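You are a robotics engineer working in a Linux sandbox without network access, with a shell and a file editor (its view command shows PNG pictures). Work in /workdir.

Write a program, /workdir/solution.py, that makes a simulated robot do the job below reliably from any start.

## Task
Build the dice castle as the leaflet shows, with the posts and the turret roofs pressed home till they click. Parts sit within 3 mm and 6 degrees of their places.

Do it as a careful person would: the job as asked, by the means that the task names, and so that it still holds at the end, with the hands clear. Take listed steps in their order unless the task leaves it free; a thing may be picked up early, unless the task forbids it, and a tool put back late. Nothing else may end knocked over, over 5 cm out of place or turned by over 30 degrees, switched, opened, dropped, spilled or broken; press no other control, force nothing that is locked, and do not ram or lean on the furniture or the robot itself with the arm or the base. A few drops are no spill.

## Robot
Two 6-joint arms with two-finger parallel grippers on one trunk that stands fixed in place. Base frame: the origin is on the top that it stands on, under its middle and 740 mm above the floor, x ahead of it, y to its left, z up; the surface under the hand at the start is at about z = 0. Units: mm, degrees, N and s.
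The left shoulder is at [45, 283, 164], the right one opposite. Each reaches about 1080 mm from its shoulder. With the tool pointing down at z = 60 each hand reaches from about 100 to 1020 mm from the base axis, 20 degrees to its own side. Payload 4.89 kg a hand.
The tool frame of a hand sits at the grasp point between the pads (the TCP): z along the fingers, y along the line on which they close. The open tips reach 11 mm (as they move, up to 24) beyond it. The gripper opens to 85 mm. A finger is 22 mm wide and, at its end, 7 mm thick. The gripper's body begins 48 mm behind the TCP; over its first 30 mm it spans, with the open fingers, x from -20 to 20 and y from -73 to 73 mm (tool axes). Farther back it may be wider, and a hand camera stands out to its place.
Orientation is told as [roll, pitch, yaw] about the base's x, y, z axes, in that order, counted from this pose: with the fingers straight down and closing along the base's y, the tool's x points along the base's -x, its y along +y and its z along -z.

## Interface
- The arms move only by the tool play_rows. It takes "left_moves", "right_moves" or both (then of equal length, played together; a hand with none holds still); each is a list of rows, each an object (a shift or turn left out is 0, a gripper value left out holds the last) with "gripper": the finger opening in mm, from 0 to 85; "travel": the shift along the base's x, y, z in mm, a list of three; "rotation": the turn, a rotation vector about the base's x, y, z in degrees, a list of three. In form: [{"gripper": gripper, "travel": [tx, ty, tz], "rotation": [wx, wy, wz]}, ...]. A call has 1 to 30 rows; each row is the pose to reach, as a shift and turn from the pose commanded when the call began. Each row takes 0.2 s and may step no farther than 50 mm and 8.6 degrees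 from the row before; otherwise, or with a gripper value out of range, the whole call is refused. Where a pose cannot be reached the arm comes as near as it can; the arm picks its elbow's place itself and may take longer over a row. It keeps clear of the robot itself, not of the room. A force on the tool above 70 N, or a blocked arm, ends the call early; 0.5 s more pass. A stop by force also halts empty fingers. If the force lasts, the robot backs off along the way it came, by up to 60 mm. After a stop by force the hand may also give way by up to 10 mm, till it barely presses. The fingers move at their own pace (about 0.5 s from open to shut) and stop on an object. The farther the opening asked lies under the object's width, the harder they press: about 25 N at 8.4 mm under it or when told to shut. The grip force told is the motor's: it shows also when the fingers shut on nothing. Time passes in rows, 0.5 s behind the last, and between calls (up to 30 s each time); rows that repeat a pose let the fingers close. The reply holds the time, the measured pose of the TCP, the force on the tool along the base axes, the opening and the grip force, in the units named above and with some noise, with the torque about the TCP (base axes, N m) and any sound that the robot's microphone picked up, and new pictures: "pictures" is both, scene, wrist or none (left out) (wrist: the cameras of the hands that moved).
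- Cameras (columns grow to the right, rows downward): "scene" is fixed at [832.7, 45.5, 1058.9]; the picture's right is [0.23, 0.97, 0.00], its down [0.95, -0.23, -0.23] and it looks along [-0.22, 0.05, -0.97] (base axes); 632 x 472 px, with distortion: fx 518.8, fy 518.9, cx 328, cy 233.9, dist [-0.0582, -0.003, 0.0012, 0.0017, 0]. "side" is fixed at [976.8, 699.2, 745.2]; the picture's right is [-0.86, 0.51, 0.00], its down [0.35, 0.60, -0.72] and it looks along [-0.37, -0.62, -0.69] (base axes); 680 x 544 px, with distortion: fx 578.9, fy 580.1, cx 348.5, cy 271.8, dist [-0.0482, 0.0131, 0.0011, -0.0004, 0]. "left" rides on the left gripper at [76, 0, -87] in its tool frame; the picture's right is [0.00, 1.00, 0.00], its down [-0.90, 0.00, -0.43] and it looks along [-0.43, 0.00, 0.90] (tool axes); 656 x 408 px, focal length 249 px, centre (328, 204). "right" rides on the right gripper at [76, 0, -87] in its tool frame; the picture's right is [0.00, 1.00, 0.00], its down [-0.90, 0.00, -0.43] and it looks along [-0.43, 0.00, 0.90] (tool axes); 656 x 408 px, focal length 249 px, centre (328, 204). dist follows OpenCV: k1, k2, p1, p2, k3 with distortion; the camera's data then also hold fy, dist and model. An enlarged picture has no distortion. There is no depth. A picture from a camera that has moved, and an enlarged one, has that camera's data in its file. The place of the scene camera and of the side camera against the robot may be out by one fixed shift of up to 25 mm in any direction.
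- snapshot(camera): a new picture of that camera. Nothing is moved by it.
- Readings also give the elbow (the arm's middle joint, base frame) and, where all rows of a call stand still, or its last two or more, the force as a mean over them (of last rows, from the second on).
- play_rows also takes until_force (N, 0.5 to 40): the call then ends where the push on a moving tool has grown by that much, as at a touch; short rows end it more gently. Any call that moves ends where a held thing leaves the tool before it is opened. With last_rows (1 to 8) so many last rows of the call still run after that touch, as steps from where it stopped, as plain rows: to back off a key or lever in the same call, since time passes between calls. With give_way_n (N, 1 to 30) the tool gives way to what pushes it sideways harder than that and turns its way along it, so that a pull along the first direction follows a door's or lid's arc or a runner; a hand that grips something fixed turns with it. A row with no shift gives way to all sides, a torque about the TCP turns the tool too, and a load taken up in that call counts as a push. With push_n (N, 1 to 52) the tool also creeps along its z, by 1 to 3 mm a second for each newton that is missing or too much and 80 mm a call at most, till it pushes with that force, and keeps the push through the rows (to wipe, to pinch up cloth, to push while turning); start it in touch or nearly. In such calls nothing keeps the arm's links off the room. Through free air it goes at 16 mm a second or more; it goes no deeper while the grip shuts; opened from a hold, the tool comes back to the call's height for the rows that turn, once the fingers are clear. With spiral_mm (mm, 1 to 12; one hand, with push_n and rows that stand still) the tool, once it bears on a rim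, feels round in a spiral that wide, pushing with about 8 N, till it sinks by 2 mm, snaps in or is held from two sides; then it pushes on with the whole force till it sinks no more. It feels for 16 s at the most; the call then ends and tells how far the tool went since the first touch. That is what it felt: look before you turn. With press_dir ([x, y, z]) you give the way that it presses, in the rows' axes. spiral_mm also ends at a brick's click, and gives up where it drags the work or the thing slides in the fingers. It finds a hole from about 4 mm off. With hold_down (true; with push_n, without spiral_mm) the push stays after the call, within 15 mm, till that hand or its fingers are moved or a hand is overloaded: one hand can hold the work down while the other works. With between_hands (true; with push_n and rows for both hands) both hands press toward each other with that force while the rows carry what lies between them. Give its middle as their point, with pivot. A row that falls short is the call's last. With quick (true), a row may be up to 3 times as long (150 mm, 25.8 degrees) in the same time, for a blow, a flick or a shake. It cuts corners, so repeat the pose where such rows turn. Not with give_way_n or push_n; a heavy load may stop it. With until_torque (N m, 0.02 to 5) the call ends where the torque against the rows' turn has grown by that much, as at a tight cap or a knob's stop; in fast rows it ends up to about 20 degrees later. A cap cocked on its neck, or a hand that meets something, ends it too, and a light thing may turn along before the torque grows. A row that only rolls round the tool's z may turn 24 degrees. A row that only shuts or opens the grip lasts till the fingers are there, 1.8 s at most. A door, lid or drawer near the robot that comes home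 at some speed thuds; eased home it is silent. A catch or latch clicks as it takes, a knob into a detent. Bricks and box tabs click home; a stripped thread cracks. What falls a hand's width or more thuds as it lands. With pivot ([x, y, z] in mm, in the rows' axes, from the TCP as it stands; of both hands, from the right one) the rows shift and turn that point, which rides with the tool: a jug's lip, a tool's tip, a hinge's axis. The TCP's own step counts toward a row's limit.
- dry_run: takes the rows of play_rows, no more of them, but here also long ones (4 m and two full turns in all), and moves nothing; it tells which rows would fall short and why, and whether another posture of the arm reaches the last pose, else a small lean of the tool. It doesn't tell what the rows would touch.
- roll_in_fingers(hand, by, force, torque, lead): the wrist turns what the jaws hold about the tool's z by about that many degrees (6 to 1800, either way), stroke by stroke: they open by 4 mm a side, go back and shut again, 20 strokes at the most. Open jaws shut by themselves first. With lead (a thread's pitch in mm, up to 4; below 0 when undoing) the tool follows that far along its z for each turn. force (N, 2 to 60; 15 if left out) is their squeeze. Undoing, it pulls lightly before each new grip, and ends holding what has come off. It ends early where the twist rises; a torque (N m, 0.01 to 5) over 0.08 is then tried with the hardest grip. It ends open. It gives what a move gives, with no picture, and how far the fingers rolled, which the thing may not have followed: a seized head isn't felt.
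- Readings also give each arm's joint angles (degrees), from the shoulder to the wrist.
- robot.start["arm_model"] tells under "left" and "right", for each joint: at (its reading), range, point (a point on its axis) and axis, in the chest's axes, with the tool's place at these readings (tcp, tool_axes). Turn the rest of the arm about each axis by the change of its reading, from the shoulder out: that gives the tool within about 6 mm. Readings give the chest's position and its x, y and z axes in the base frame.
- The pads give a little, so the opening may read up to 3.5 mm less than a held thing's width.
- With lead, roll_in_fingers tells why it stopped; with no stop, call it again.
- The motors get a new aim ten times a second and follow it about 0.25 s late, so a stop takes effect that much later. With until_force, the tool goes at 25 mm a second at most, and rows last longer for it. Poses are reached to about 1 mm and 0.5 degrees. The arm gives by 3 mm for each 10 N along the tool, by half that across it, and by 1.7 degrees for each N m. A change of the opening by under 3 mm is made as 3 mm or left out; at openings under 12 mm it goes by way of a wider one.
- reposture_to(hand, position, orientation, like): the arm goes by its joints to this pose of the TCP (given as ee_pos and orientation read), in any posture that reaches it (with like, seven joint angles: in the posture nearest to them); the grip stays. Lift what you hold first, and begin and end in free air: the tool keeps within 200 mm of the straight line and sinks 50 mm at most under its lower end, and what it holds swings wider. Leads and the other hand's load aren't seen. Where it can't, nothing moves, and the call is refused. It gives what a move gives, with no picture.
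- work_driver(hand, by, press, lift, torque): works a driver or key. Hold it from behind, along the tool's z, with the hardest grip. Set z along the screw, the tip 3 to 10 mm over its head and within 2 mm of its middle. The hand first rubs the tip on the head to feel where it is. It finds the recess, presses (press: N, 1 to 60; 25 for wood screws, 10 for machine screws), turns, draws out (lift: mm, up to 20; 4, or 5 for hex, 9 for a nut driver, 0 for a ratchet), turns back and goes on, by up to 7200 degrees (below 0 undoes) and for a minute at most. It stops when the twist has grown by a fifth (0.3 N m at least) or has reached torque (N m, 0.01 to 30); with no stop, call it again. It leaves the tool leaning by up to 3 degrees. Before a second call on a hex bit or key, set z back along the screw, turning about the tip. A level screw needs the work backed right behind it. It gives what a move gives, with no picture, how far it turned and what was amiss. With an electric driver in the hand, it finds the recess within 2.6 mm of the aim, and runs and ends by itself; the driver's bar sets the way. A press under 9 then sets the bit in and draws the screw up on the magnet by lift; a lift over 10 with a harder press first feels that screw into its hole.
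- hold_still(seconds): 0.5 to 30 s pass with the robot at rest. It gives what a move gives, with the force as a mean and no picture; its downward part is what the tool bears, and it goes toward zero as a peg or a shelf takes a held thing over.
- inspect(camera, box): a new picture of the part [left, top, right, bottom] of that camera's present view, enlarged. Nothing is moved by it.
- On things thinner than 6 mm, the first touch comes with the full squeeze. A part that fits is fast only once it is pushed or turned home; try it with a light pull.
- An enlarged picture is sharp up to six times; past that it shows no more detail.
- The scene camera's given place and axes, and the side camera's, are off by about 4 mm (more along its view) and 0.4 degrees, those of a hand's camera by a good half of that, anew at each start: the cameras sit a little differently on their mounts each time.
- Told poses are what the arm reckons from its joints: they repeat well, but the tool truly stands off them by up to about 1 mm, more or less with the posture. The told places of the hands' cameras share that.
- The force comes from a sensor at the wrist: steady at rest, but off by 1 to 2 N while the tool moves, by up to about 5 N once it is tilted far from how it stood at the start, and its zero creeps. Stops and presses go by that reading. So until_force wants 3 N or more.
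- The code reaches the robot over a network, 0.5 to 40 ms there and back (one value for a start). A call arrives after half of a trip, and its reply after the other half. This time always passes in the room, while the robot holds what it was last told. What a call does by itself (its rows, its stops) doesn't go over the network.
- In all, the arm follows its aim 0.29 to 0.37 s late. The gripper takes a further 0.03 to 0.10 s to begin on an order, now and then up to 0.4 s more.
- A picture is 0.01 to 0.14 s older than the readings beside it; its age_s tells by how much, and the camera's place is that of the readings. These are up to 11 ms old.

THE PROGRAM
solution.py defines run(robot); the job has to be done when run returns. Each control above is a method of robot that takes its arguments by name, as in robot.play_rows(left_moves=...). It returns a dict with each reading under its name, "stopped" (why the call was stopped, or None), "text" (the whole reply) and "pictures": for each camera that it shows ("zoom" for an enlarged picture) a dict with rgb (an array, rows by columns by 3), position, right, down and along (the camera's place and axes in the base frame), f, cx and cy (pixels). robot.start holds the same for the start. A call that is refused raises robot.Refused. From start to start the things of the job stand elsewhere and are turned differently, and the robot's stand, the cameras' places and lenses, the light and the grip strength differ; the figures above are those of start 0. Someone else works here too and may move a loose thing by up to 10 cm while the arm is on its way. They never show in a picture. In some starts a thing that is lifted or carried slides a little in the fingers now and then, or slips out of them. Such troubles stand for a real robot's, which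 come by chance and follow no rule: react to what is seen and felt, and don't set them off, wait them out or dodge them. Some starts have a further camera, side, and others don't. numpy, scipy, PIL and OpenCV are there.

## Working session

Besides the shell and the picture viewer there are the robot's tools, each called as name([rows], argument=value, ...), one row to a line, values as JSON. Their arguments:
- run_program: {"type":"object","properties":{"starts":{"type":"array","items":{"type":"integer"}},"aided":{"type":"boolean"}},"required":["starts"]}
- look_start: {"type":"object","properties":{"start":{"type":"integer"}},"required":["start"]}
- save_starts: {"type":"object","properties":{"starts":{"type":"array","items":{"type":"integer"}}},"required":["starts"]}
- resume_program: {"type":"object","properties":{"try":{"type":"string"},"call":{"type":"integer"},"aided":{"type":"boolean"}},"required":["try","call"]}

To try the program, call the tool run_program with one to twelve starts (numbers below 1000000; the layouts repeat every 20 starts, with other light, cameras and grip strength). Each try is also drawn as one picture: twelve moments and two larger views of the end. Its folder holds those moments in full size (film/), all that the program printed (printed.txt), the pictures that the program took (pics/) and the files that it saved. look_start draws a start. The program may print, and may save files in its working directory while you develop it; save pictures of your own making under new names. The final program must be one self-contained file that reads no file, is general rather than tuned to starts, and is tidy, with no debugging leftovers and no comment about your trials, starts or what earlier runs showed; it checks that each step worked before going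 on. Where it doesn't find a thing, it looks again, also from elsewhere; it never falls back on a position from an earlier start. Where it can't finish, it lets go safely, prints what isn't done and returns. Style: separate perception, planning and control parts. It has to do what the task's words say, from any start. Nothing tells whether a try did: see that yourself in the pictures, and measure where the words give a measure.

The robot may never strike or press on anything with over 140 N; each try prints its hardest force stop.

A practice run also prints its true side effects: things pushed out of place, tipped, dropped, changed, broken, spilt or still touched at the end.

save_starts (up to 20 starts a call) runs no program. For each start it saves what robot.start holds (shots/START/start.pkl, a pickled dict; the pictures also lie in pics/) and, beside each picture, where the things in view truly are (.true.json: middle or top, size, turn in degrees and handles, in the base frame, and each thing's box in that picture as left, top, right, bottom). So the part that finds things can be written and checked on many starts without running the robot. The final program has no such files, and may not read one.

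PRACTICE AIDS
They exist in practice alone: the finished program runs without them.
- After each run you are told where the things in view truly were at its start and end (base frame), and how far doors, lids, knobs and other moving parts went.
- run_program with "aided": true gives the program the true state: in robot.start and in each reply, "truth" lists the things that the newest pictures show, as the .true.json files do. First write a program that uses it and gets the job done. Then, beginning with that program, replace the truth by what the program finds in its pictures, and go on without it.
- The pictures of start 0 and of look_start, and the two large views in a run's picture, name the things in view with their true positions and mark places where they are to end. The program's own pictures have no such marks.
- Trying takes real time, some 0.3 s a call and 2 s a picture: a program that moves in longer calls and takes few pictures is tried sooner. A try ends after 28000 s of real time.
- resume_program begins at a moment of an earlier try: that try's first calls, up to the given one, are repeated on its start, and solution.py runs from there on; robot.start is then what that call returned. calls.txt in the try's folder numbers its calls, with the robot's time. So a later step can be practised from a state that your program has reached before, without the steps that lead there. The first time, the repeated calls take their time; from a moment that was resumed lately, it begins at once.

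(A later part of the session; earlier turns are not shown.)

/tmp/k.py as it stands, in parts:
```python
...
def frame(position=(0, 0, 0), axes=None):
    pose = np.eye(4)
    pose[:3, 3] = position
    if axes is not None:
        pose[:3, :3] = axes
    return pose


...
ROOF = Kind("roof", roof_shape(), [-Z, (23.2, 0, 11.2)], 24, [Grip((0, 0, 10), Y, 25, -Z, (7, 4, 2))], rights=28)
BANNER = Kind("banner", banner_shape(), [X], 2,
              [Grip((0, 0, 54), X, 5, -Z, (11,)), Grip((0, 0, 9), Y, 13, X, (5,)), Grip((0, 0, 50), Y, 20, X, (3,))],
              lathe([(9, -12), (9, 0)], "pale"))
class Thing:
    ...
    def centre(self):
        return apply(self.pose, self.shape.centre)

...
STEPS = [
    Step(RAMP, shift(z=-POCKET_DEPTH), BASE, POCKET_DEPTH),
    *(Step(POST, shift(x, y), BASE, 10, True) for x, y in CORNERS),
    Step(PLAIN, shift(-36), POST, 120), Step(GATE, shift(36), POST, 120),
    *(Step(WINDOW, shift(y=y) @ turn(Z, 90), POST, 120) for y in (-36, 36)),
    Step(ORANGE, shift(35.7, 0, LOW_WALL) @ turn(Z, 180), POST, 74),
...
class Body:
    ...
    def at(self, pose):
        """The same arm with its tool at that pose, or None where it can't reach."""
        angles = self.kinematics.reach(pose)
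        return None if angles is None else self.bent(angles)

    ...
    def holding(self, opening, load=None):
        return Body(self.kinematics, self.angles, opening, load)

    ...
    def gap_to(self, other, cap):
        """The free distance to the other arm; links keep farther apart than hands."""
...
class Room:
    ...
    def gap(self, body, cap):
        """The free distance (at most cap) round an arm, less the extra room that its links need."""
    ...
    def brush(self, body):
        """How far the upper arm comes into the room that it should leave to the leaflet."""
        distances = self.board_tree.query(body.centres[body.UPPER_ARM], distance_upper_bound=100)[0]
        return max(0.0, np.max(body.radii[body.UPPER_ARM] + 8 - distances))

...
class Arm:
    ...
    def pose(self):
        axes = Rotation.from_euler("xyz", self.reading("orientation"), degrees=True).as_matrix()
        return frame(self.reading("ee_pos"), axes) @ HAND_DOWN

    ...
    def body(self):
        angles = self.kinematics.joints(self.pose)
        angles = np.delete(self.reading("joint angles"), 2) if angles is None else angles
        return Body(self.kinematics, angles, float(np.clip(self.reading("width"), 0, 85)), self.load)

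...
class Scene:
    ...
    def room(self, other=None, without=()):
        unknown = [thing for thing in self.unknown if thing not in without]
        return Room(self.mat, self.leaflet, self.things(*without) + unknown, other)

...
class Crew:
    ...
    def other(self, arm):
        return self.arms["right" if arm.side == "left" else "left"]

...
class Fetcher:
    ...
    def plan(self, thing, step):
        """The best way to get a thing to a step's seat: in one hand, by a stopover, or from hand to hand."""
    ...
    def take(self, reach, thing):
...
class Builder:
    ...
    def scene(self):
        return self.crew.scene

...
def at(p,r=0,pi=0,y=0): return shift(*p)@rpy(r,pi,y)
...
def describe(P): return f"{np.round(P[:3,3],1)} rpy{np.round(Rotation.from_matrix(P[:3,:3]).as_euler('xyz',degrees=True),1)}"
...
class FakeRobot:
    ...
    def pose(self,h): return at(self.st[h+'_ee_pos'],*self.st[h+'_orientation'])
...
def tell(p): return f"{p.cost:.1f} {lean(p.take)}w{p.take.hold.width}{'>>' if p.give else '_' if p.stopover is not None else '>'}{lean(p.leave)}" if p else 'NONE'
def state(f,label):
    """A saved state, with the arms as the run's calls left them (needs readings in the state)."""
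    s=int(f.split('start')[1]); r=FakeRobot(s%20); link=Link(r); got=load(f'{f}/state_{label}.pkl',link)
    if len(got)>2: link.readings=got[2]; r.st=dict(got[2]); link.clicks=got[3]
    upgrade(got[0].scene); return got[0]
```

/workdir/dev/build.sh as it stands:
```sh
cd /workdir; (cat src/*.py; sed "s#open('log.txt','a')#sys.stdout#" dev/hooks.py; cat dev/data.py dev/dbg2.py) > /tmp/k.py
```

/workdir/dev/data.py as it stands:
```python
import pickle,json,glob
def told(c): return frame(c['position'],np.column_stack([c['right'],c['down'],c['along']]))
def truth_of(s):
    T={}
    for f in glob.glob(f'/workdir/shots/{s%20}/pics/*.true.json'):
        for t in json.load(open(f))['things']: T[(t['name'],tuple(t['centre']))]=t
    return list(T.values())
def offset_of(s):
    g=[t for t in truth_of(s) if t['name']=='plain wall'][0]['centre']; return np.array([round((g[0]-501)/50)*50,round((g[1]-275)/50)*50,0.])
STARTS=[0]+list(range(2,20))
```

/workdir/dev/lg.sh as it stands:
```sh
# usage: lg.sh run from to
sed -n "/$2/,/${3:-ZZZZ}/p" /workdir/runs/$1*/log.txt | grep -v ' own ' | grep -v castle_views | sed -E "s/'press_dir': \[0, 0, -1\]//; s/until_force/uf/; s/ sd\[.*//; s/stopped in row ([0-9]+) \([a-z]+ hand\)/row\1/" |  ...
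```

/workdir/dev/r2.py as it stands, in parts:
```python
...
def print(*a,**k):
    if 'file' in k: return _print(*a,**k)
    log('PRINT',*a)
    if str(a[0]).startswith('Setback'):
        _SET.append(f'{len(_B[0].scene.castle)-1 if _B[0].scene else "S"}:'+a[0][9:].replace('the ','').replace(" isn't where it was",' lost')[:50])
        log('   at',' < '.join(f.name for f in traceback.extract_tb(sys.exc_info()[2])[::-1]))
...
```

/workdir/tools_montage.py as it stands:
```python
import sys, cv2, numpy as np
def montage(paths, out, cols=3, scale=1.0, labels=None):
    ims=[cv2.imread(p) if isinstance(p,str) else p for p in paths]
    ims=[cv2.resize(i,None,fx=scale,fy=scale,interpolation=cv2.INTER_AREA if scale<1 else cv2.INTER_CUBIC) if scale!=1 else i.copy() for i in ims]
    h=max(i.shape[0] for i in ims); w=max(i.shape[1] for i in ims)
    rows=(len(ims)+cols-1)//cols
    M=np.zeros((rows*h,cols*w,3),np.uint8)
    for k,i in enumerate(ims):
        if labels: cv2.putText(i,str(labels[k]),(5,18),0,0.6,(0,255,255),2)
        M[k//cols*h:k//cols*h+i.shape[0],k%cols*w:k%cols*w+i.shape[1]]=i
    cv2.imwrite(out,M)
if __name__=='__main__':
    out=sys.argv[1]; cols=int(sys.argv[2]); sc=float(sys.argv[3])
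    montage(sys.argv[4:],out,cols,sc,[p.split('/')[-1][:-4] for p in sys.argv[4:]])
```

```bash
cd /workdir; cat src/a_geometry.py src/b_shapes.py | head -210
```

```text
"""Builds the dice castle with two arms and their hand cameras.

Parts of this file: geometry, the kit's shapes, perception, planning, control, the job.
Poses are 4x4 matrices in the robot's base frame; units are mm, degrees, N and s.
"""
import collections
import functools
import itertools

import cv2
import numpy as np
from scipy import ndimage
from scipy.optimize import least_squares, linear_sum_assignment
from scipy.spatial import ConvexHull, cKDTree
from scipy.spatial.distance import cdist
from scipy.spatial.transform import Rotation


# ======================================================================================
# Geometry
# ======================================================================================

X, Y, Z = np.eye(3)


def frame(position=(0, 0, 0), axes=None):
    pose = np.eye(4)
    pose[:3, 3] = position
    if axes is not None:
        pose[:3, :3] = axes
    return pose


def shift(x=0.0, y=0.0, z=0.0):
    return frame((x, y, z))


def turn(axis, degrees=1.0):
    """Rotation about an axis through the origin; the axis' length scales the angle."""
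    return frame(axes=cv2.Rodrigues(np.radians(degrees) * np.asarray(axis, float))[0])


def inverse(pose):
    return frame(-pose[:3, :3].T @ pose[:3, 3], pose[:3, :3].T)


def apply(pose, points):
    return np.asarray(points, float) @ pose[:3, :3].T + pose[:3, 3]


def unit(vector):
    vector = np.asarray(vector, float)
    return vector / np.maximum(np.linalg.norm(vector, axis=-1, keepdims=True), 1e-12)


def turn_between(start, end):
    """Rotation vector (degrees, base axes) that takes one pose's axes to another's."""
    return Rotation.from_matrix(end[:3, :3] @ start[:3, :3].T).as_rotvec(degrees=True)


def angle_between(a, b):
    return float(np.degrees(np.arccos(np.clip(unit(a) @ unit(b), -1, 1))))


def gap_between(a, b):
    """Distance and angle between two poses."""
    return float(np.linalg.norm(a[:3, 3] - b[:3, 3])), float(np.linalg.norm(turn_between(a, b)))


def blend(start, end, share):
    pose = turn(turn_between(start, end), share) @ start
    pose[:3, 3] = start[:3, 3] + share * (end[:3, 3] - start[:3, 3])
    return pose


def align(source, target):
    """The smallest rotation that takes one direction to another."""
    axis = np.cross(source, target)
    if np.linalg.norm(axis) < 1e-9:
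        axis = np.cross(source, X if abs(unit(source)[0]) < 0.9 else Y)
    return turn(unit(axis), angle_between(source, target))


HAND_DOWN = turn(Y, 180)


# ======================================================================================
# Shapes: unions of convex solids
# ======================================================================================

class Solid:
    """A convex piece of one colour."""

    def __init__(self, points, paint):
        hull = ConvexHull(points)
        self.paint = paint
        self.points, self.triangles = hull.points, hull.simplices
        self.vertices = hull.points[hull.vertices]
        self.planes = np.unique(np.round(hull.equations, 5), axis=0)
        self.edges = []
        for i, (corners, neighbours) in enumerate(zip(hull.simplices, hull.neighbors)):
            for k, j in enumerate(neighbours):
                normals = hull.equations[[i, j], :3]
                if j > i and normals[0] @ normals[1] < 0.9999:
                    self.edges.append((*hull.points[np.delete(corners, k)], *normals))


def box(xs, ys, zs, paint="grey"):
    return Solid(np.array(list(itertools.product(xs, ys, zs)), float), paint)


def slab(outline, ys, paint):
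    """An outline of (x, z) points drawn out along y."""
    return Solid(np.array([(x, y, z) for x, z in outline for y in ys], float), paint)


def circle(radius, x=0.0, y=0.0, z=0.0, sides=32):
    angle = np.arange(sides) * 2 * np.pi / sides
    return np.column_stack([x + radius * np.cos(angle), y + radius * np.sin(angle), np.full(sides, z)])


def square(half, x=0.0, y=0.0, z=0.0):
    return np.array([(x + i * half, y + j * half, z) for i, j in ((1, 1), (-1, 1), (-1, -1), (1, -1))])


def lathe(profile, paint="grey", x=0.0, y=0.0, sides=32):
    """A round solid from (radius, z) points."""
    return Solid(np.vstack([circle(radius, x, y, z, sides) for radius, z in profile]), paint)


Edges = collections.namedtuple("Edges", "point along left right inward rounded paint")


class Shape:
    """A thing's solids, the outlines of its holes, and points sampled on its edges and skin."""

    EDGE_STEP = 1.5

    def __init__(self, solids, holes=(), skin_step=4.0):
        self.solids = solids
        self.vertices = np.vstack([solid.vertices for solid in solids])
        self.low, self.high = self.vertices.min(axis=0), self.vertices.max(axis=0)
        self.centre = (self.low + self.high) / 2
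        self.radius = float(np.linalg.norm(self.vertices - self.centre, axis=1).max())
        self.planes = np.vstack([solid.planes for solid in solids])
        self.first_plane = np.cumsum([0] + [len(solid.planes) for solid in solids[:-1]])
        self.holes, self.skin_step = holes, skin_step

    def depth(self, points):
        """How far points lie outside (above 0) or inside (below 0); never more than the true distance."""
        heights = points @ self.planes[:, :3].T + self.planes[:, 3]
        return np.maximum.reduceat(heights, self.first_plane, axis=-1).min(axis=-1)

    def clearance(self, points, cap):
        points = points[np.all((points > self.low - cap) & (points < self.high + cap), axis=1)]
        return min(cap, float(self.depth(points).min())) if len(points) else cap

    def edges(self):
        lines = [(*edge, -unit(edge[2] + edge[3]), solid.paint) for solid in self.solids for edge in solid.edges]
        for loop in self.holes:
            lines += [(a, b, Z, -Z, unit((a + b) / 2 - loop.mean(axis=0)), self.solids[0].paint)
                      for a, b in zip(loop, np.roll(loop, 1, axis=0))]
        rows, paints, carried = [], [], 0.0
        for a, b, left, right, inward, paint in lines:
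            carried += np.linalg.norm(b - a) / self.EDGE_STEP
            count, carried = int(carried), carried % 1
            for share in (np.arange(count) + 0.5) / max(count, 1):
                rows.append((a + share * (b - a), unit(b - a), left, right, inward))
                paints.append(paint)
        point, along, left, right, inward = np.array(rows).transpose(1, 0, 2)
        rounded = np.sum(left * right, axis=1) > np.cos(np.radians(13))
        # An edge of one solid is no edge of the whole where other solids bury it or run flush with it.
        angle = (np.arange(36) + 0.27) * np.pi / 18
        ring = (np.cos(angle)[:, None, None] * inward + np.sin(angle)[:, None, None] * np.cross(along, inward))
        filled = sum(self.depth(point + 0.1 * probe) < 0 for probe in ring)
        is_hole = np.sum(left * right, axis=1) < -0.999
        keep = is_hole | np.where(rounded, filled < 20, (np.abs(filled - 18) > 1) & (filled < 35))
        return Edges(*(values[keep] for values in (point, along, left, right, inward, rounded, np.array(paints))))

    def skin(self):
        points = [self.vertices]
        for solid in self.solids:
            for corners in solid.points[solid.triangles]:
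                steps = int(np.ptp(corners, axis=0).max() / self.skin_step * 1.5) + 1
                i, j = np.triu_indices(steps + 1)
                points.append(np.column_stack([i, j - i, steps - j]) @ corners / steps)
        points = np.vstack(points)
        return points[np.unique(np.round(points / self.skin_step), axis=0, return_index=True)[1]]

    def hides(self, points, eye):
        """Which points (in the shape's frame) the shape covers, seen from the eye."""
        hidden = np.zeros(len(points), bool)
        rays = eye - points
        share = np.clip(np.sum((self.centre - points) * rays, axis=1) / np.sum(rays * rays, axis=1), 0, 1)
        near = np.linalg.norm(points + share[:, None] * rays - self.centre, axis=1) < self.radius + 1
        if near.any():
            normals = self.planes[:, :3].T.astype(np.float32)
            height = points[near].astype(np.float32) @ normals + (self.planes[:, 3] + 0.06).astype(np.float32)
            rate = rays[near].astype(np.float32) @ normals
            reach = -height / np.where(np.abs(rate) < 1e-6, np.float32(1e-6), rate)
            enter = np.maximum.reduceat(np.where(rate <= -1e-6, reach, 0), self.first_plane, axis=1)
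            leave = np.minimum.reduceat(np.where(rate > -1e-6, reach, 1), self.first_plane, axis=1)
            hidden[near] = np.any(np.maximum(enter, 0) < np.minimum(leave, 1), axis=1)
        return hidden
```

```bash
cd /workdir; grep -l "leant" runs/*/log.txt runs/*/printed.txt 2>/dev/null; grep -h "leant" runs/*/log.txt | cut -c1-220 | head -20; ls runs/022_start27 | grep -v -E "^fit|^search|^state" ; sed -n '520,527p' runs/022_start27/calls.txt | cut -c1-400; ls runs/022_start27/film
```

```text
runs/021_start0/log.txt
runs/022_start22/log.txt
runs/022_start27/log.txt
[   28]   #48 t79.9 l {} pos[706.3, 442.4, 123.9] F[0.0, -0.1, -0.7] w85.1 the left upper arm leant on something, up to 4 N 
[ 1317]   #790 t1533.7 r {'until_force': 5} pos[728.2, 279.9, 84.7] F[0.2, -0.2, 0.4] w28.1 the right upper arm leant on something, up to 10 N 
[ 1319]   #791 t1534.9 r {} pos[727.3, 279.4, 84.2] F[0.6, -0.1, 0.7] w4.9 the right upper arm leant on something, up to 10 N 
[ 1319]   #792 t1536.2 r {} pos[726.9, 279.5, 108.5] F[0.0, -0.3, 0.1] w4.9 the right upper arm leant on something, up to 6 N 
[  959]   #523 t1061.5 r {'until_force': 4} pos[665.7, -245.5, 30.1] F[-1.9, -0.2, 1.3] w24.4 the right forearm leant on something, up to 21 N / stopped in row 11 (right hand): TOUCH 
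[  960]   #524 t1062.8 r {} pos[665.8, -245.4, 30.6] F[-2.2, -0.4, 1.4] w38.9 the right forearm leant on something, up to 9 N 
[  962]   #525 t1064.3 r {} pos[631.3, -279.1, 55.8] F[-1.9, 0.2, 0.4] w38.9 the right forearm leant on something, up to 10 N 
calls.txt
film
film.png
log.txt
pics
printed.txt
solution.py
520 1051.9 s play_rows
521 1058.2 s play_rows
522 1061.5 s play_rows
523 1062.8 s play_rows
524 1064.3 s play_rows
525 1069.2 s play_rows
526 1069.3 s inspect
527 1075.0 s play_rows
00_0s.png
01_48s.png
02_110s.png
03_173s.png
04_248s.png
05_358s.png
06_447s.png
07_624s.png
08_863s.png
09_1129s.png
10_1255s.png
11_1400s.png
```

```bash
cd /workdir; sed -n '70,140p' dev/dbg2.py; W=250 sh dev/lg.sh 022_start22 "STEP 17" "ZZZ" | head -12; cat runs/022_start22/printed.txt runs/022_start27/printed.txt
```

```text
        k=min(c,key=c.get); return k
    if room.gap_of(hand_shape(hold.width),tool,2)<1.4:
        c=apply(tool,hand_shape(hold.width).vertices)
        if np.min(c[:,2]-sc.mat.height(c))<.7: return 'table'
    for n,(opening,stop) in enumerate(((hold.opening,tool),(hold.opening,tool@shift(z=-HOVER)),(hold.width,shift(z=M.rise)@tool))):
        body=M.bodies[side].holding(opening).at(stop)
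        if body is None: return 'reach'
        g=room.gap(body,6)
        if g<1.4: return f'{n}{culprit(body)}{g:.0f}'
        out.append(room.brush(body))
    return f'ok b{max(out):.0f}'
def offline(f):
    s=int(f.split('start')[1]); r=FakeRobot(s%20); B=Builder(r); B.crew.scene=load(f'{f}/survey2.pkl' if os.path.exists(f'{f}/survey2.pkl') else f'{f}/state_0.pkl',B.crew.link)[0].scene; upgrade(B.scene); return B
def upgrade(sc):
    for t in sc.loose:
        if t.__dict__.get('stands'): t.holder=Thing(STAND,t.pose,t.kind.holder)
def advance(B,n):
    sc=B.scene
    for step in STEPS[:n]:
        c=[t for t in sc.loose if t.kind is step.kind]
        if step.kind is not STEPS[n].kind: sc.loose.remove(c[0])
        sc.castle.append(Thing(step.kind,sc.seat(step)))
def report(B,th,n,maxlean=95):
    step=STEPS[n]; sc=B.scene
    S,T=B.fetcher._meetings(th,step)
    for i,h in enumerate(holds(th.kind)):
        k=np.argmin(S.costs[i]); tool=S.poses[k]@h.tool; l=angle_between(tool[:3,2],-Z)
        if l<maxlean:
            print(f"c{h.cost:.1f} w{h.width} lean{l:.0f} cam{np.round(tool[:2,0],1)}",[why(S,sd,h,S.poses[k],sc) for sd in('left','right')],[(lambda b:b and round(b.cost,1))(T.best(sd,i)) for sd in('left','right')])
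def lean(r): return f"{r.side[0]}{angle_between((r.pose@r.hold.tool)[:3,2],-Z):.0f}"
def tell(p): return f"{p.cost:.1f} {lean(p.take)}w{p.take.hold.width}{'>>' if p.give else '_' if p.stopover is not None else '>'}{lean(p.leave)}" if p else 'NONE'
def state(f,label):
    """A saved state, with the arms as the run's calls left them (needs readings in the state)."""
    s=int(f.split('start')[1]); r=FakeRobot(s%20); link=Link(r); got=load(f'{f}/state_{label}.pkl',link)
    if len(got)>2: link.readings=got[2]; r.st=dict(got[2]); link.clicks=got[3]
    upgrade(got[0].scene); return got[0]
[ 1309] STEP 17 banner
[ 1312]   plan banner [729.9 284.8  18. ] rpy[ 0.  -0.  -0.6] truth-model [ 0.1  0.2 -0. ] tilt 0 turn None 3.0 r30w5>r30
[ 1316]    fit199 grasp banner v1 sup0.88 d[ 0.7  0.7 -0.1  0.1  0.   1.1]
[ 1317]   #790 t1533.7 r {'uf': 5} pos[728.2, 279.9, 84.7] F[0.2, -0.2, 0.4] w28.1 the right upper arm leant on something, up to 10 N 
[ 1319]   #791 t1534.9 r {} pos[727.3, 279.4, 84.2] F[0.6, -0.1, 0.7] w4.9 the right upper arm leant on something, up to 10 N 
[ 1319]   #792 t1536.2 r {} pos[726.9, 279.5, 108.5] F[0.0, -0.3, 0.1] w4.9 the right upper arm leant on something, up to 6 N 
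[ 1326]    fit201 sight_load banner v2 sup0.79 d[ 0.4 -1.3  0.4  1.   0.2 -0. ]
[ 1329]    fit203 sight_load banner v2 sup0.77 d[ 0.   0.1 -0.3 -0.2 -0.1 -0.1]
[ 1332]   #800 t1550.7 r {'uf': 6} pos[714.4, 76.7, 97.8] F[0.7, -0.4, 1.1] w4.9 row15: TOUCH 
[ 1335]    fit205 <lambda> banner v2 sup0.83 d[-0.3 -0.3  0.5  0.1  0.1 -0.8]
[ 1335]    truth-model [-1.1  0.1 -0. ] tilt 0 turn None clicks 8
[ 1335] STATE 18 call 804 t 1553.3
BUILT clicks 8 ['0:ramp lost']
BUILT clicks 8 ['14:robot refused a call: row 1 steps farther than a r']
```

```bash
cd /workdir; sh dev/build.sh; cat > /tmp/q1.py <<'E'
exec(open('/tmp/k.py').read())
np.set_printoptions(suppress=True,linewidth=200,precision=1)
def rep(B,side,tool,op=30):
    arm=B.crew.arms[side]; sc=B.scene; room=sc.room()
    b=arm.body.holding(op).at(tool)
    print('angles',b.angles,'brush',room.brush(b),'gap',room.gap(b,40))
    d=room.board_tree.query(b.centres)[0]-b.radii
    print('leaflet gaps',d)
    print('table gaps',b.centres[:,2]-b.radii)
    print('other',b.gap_to(B.crew.other(arm).body,200))
    print('centres',b.centres[[0,2,3,13,16,27,31,34]])
    print('leaflet',describe(sc.leaflet.pose))
B=state('/workdir/runs/022_start22',17)
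th=[t for t in B.scene.loose if t.kind is BANNER][0]
p=B.fetcher.plan(th,STEPS[17]); print(tell(p))
rep(B,p.take.side,p.take.pose@p.take.hold.tool)
B=state('/workdir/runs/022_start27',"14a1")
th=min([t for t in B.scene.loose if t.kind is ROOF]+B.scene.lost,key=lambda t:np.linalg.norm(t.centre[:2]-(670,-203)),default=None)
print([ (t.kind.name,t.centre) for t in B.scene.loose])
th=Thing(ROOF,frame((669.9,-203.2,21.4),Rotation.from_euler('xyz',[-163.9,64,-135.8],degrees=True).as_matrix()))
B.scene.loose=[t for t in B.scene.loose if np.linalg.norm(t.centre-th.centre)>15]+[th]
p=B.fetcher.plan(th,STEPS[14]); print(tell(p), describe(p.leave.pose@p.leave.hold.tool))
rep(B,p.leave.side,p.leave.pose@p.leave.hold.tool)
E
python3 /tmp/q1.py
```

```text
3.0 r30w5>r30
angles [ 34.8  62.3  44.4 133.4  75.7 -26.2] brush 0.0 gap 8.677095219697435
leaflet gaps [287.2 286.4 289.2 303.  261.4 220.1 179.3 139.1 100.4  64.4  34.9  21.4  31.9  56.5  41.4  51.5  94.6 108.6 117.1 133.5 152.9 174.3 196.9 220.6 245.1 270.  294.9 319.8 327.7 312.5 297.3 282.2 282.2
 329.7 377.3 377.3 379.6]
table gaps [101.8 101.8 101.8 117.8 137.5 157.3 177.  196.7 216.5 236.2 255.9 275.7 295.4 315.1 301.1 301.1 301.1 315.1 303.9 292.6 281.3 270.  258.7 247.5 236.2 224.9 213.6 202.3 204.3 204.3 204.3 204.3 204.3
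 226.8 249.2 249.2 262.2]
other -57.00624001349634
centres [[   9.8 -347.8  163.8]
 [ -31.2 -288.7  163.8]
 [ -18.7 -306.7  163.8]
 [ 290.6  -92.1  361.1]
 [ 369.3 -205.5  361.1]
 [ 677.7    8.6  248.3]
 [ 601.3  118.7  248.3]
 [ 674.7  169.6  293.2]]
leaflet [359.5 104.9   0.1] rpy[-0.  -0.  14.8]
[('banner', array([730. , 234.7,  44. ])), ('banner', array([730. , 334.9,  44. ])), ('roof', array([ 683.2, -196.5,   13.9]))]
5.8 r25w25_r62 [ 666.1 -245.7   29.7] rpy[180. -62.  45.]
angles [-14.2  45.6 125.7 215.2  40.7 141.8] brush 0.0 gap 3.5040793390682703
leaflet gaps [178.1 154.6 134.6 162.3 129.3 101.1  81.1  73.6  80.7 100.3 128.4 161.4 197.3 235.1 217.1 253.3 301.2 315.2 298.8 286.3 278.1 274.  271.  268.7 267.  266.  265.7 266.1 286.9 239.1 192.6 148.3 148.3
 176.7 211.1 211.1 215.4]
table gaps [102.  102.  102.  118.  147.7 177.5 207.2 237.  266.7 296.4 326.2 355.9 385.7 415.4 401.4 401.4 401.4 415.4 376.7 337.9 299.2 260.4 221.7 182.9 144.2 105.4  66.7  27.9  29.9  29.9  29.9  29.9  29.9
  64.6  99.3  99.3 106.4]
other 200
centres [[  81.8 -334.9  164. ]
 [  99.4 -265.1  164. ]
 [  94.  -286.4  164. ]
 [ 388.4 -360.8  461.4]
 [ 354.6 -494.6  461.4]
 [ 412.3 -509.2   73.9]
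 [ 445.1 -379.3   73.9]
 [ 514.9 -396.9  143.3]]
leaflet [394.3  12.    0.6] rpy[-0.  -0.1  3.4]
```

```bash
cd /workdir; python3 tools_montage.py /tmp/m.png 2 1.0 runs/022_start27/film/00_0s.png runs/022_start27/film/09_1129s.png runs/022_start22/film/00_0s.png runs/022_start22/film/11_*.png; ls runs/022_start22/film shots/7/pics
```

```text
runs/022_start22/film:
00_0s.png
01_39s.png
02_122s.png
03_174s.png
04_251s.png
05_352s.png
06_541s.png
07_754s.png
08_990s.png
09_1159s.png
10_1355s.png
11_1562s.png

shots/7/pics:
000_left.json
000_left.png
000_left.true.json
000_right.json
000_right.png
000_right.true.json
000_scene.json
000_scene.png
000_scene.true.json
000_side.json
000_side.png
000_side.true.json
```

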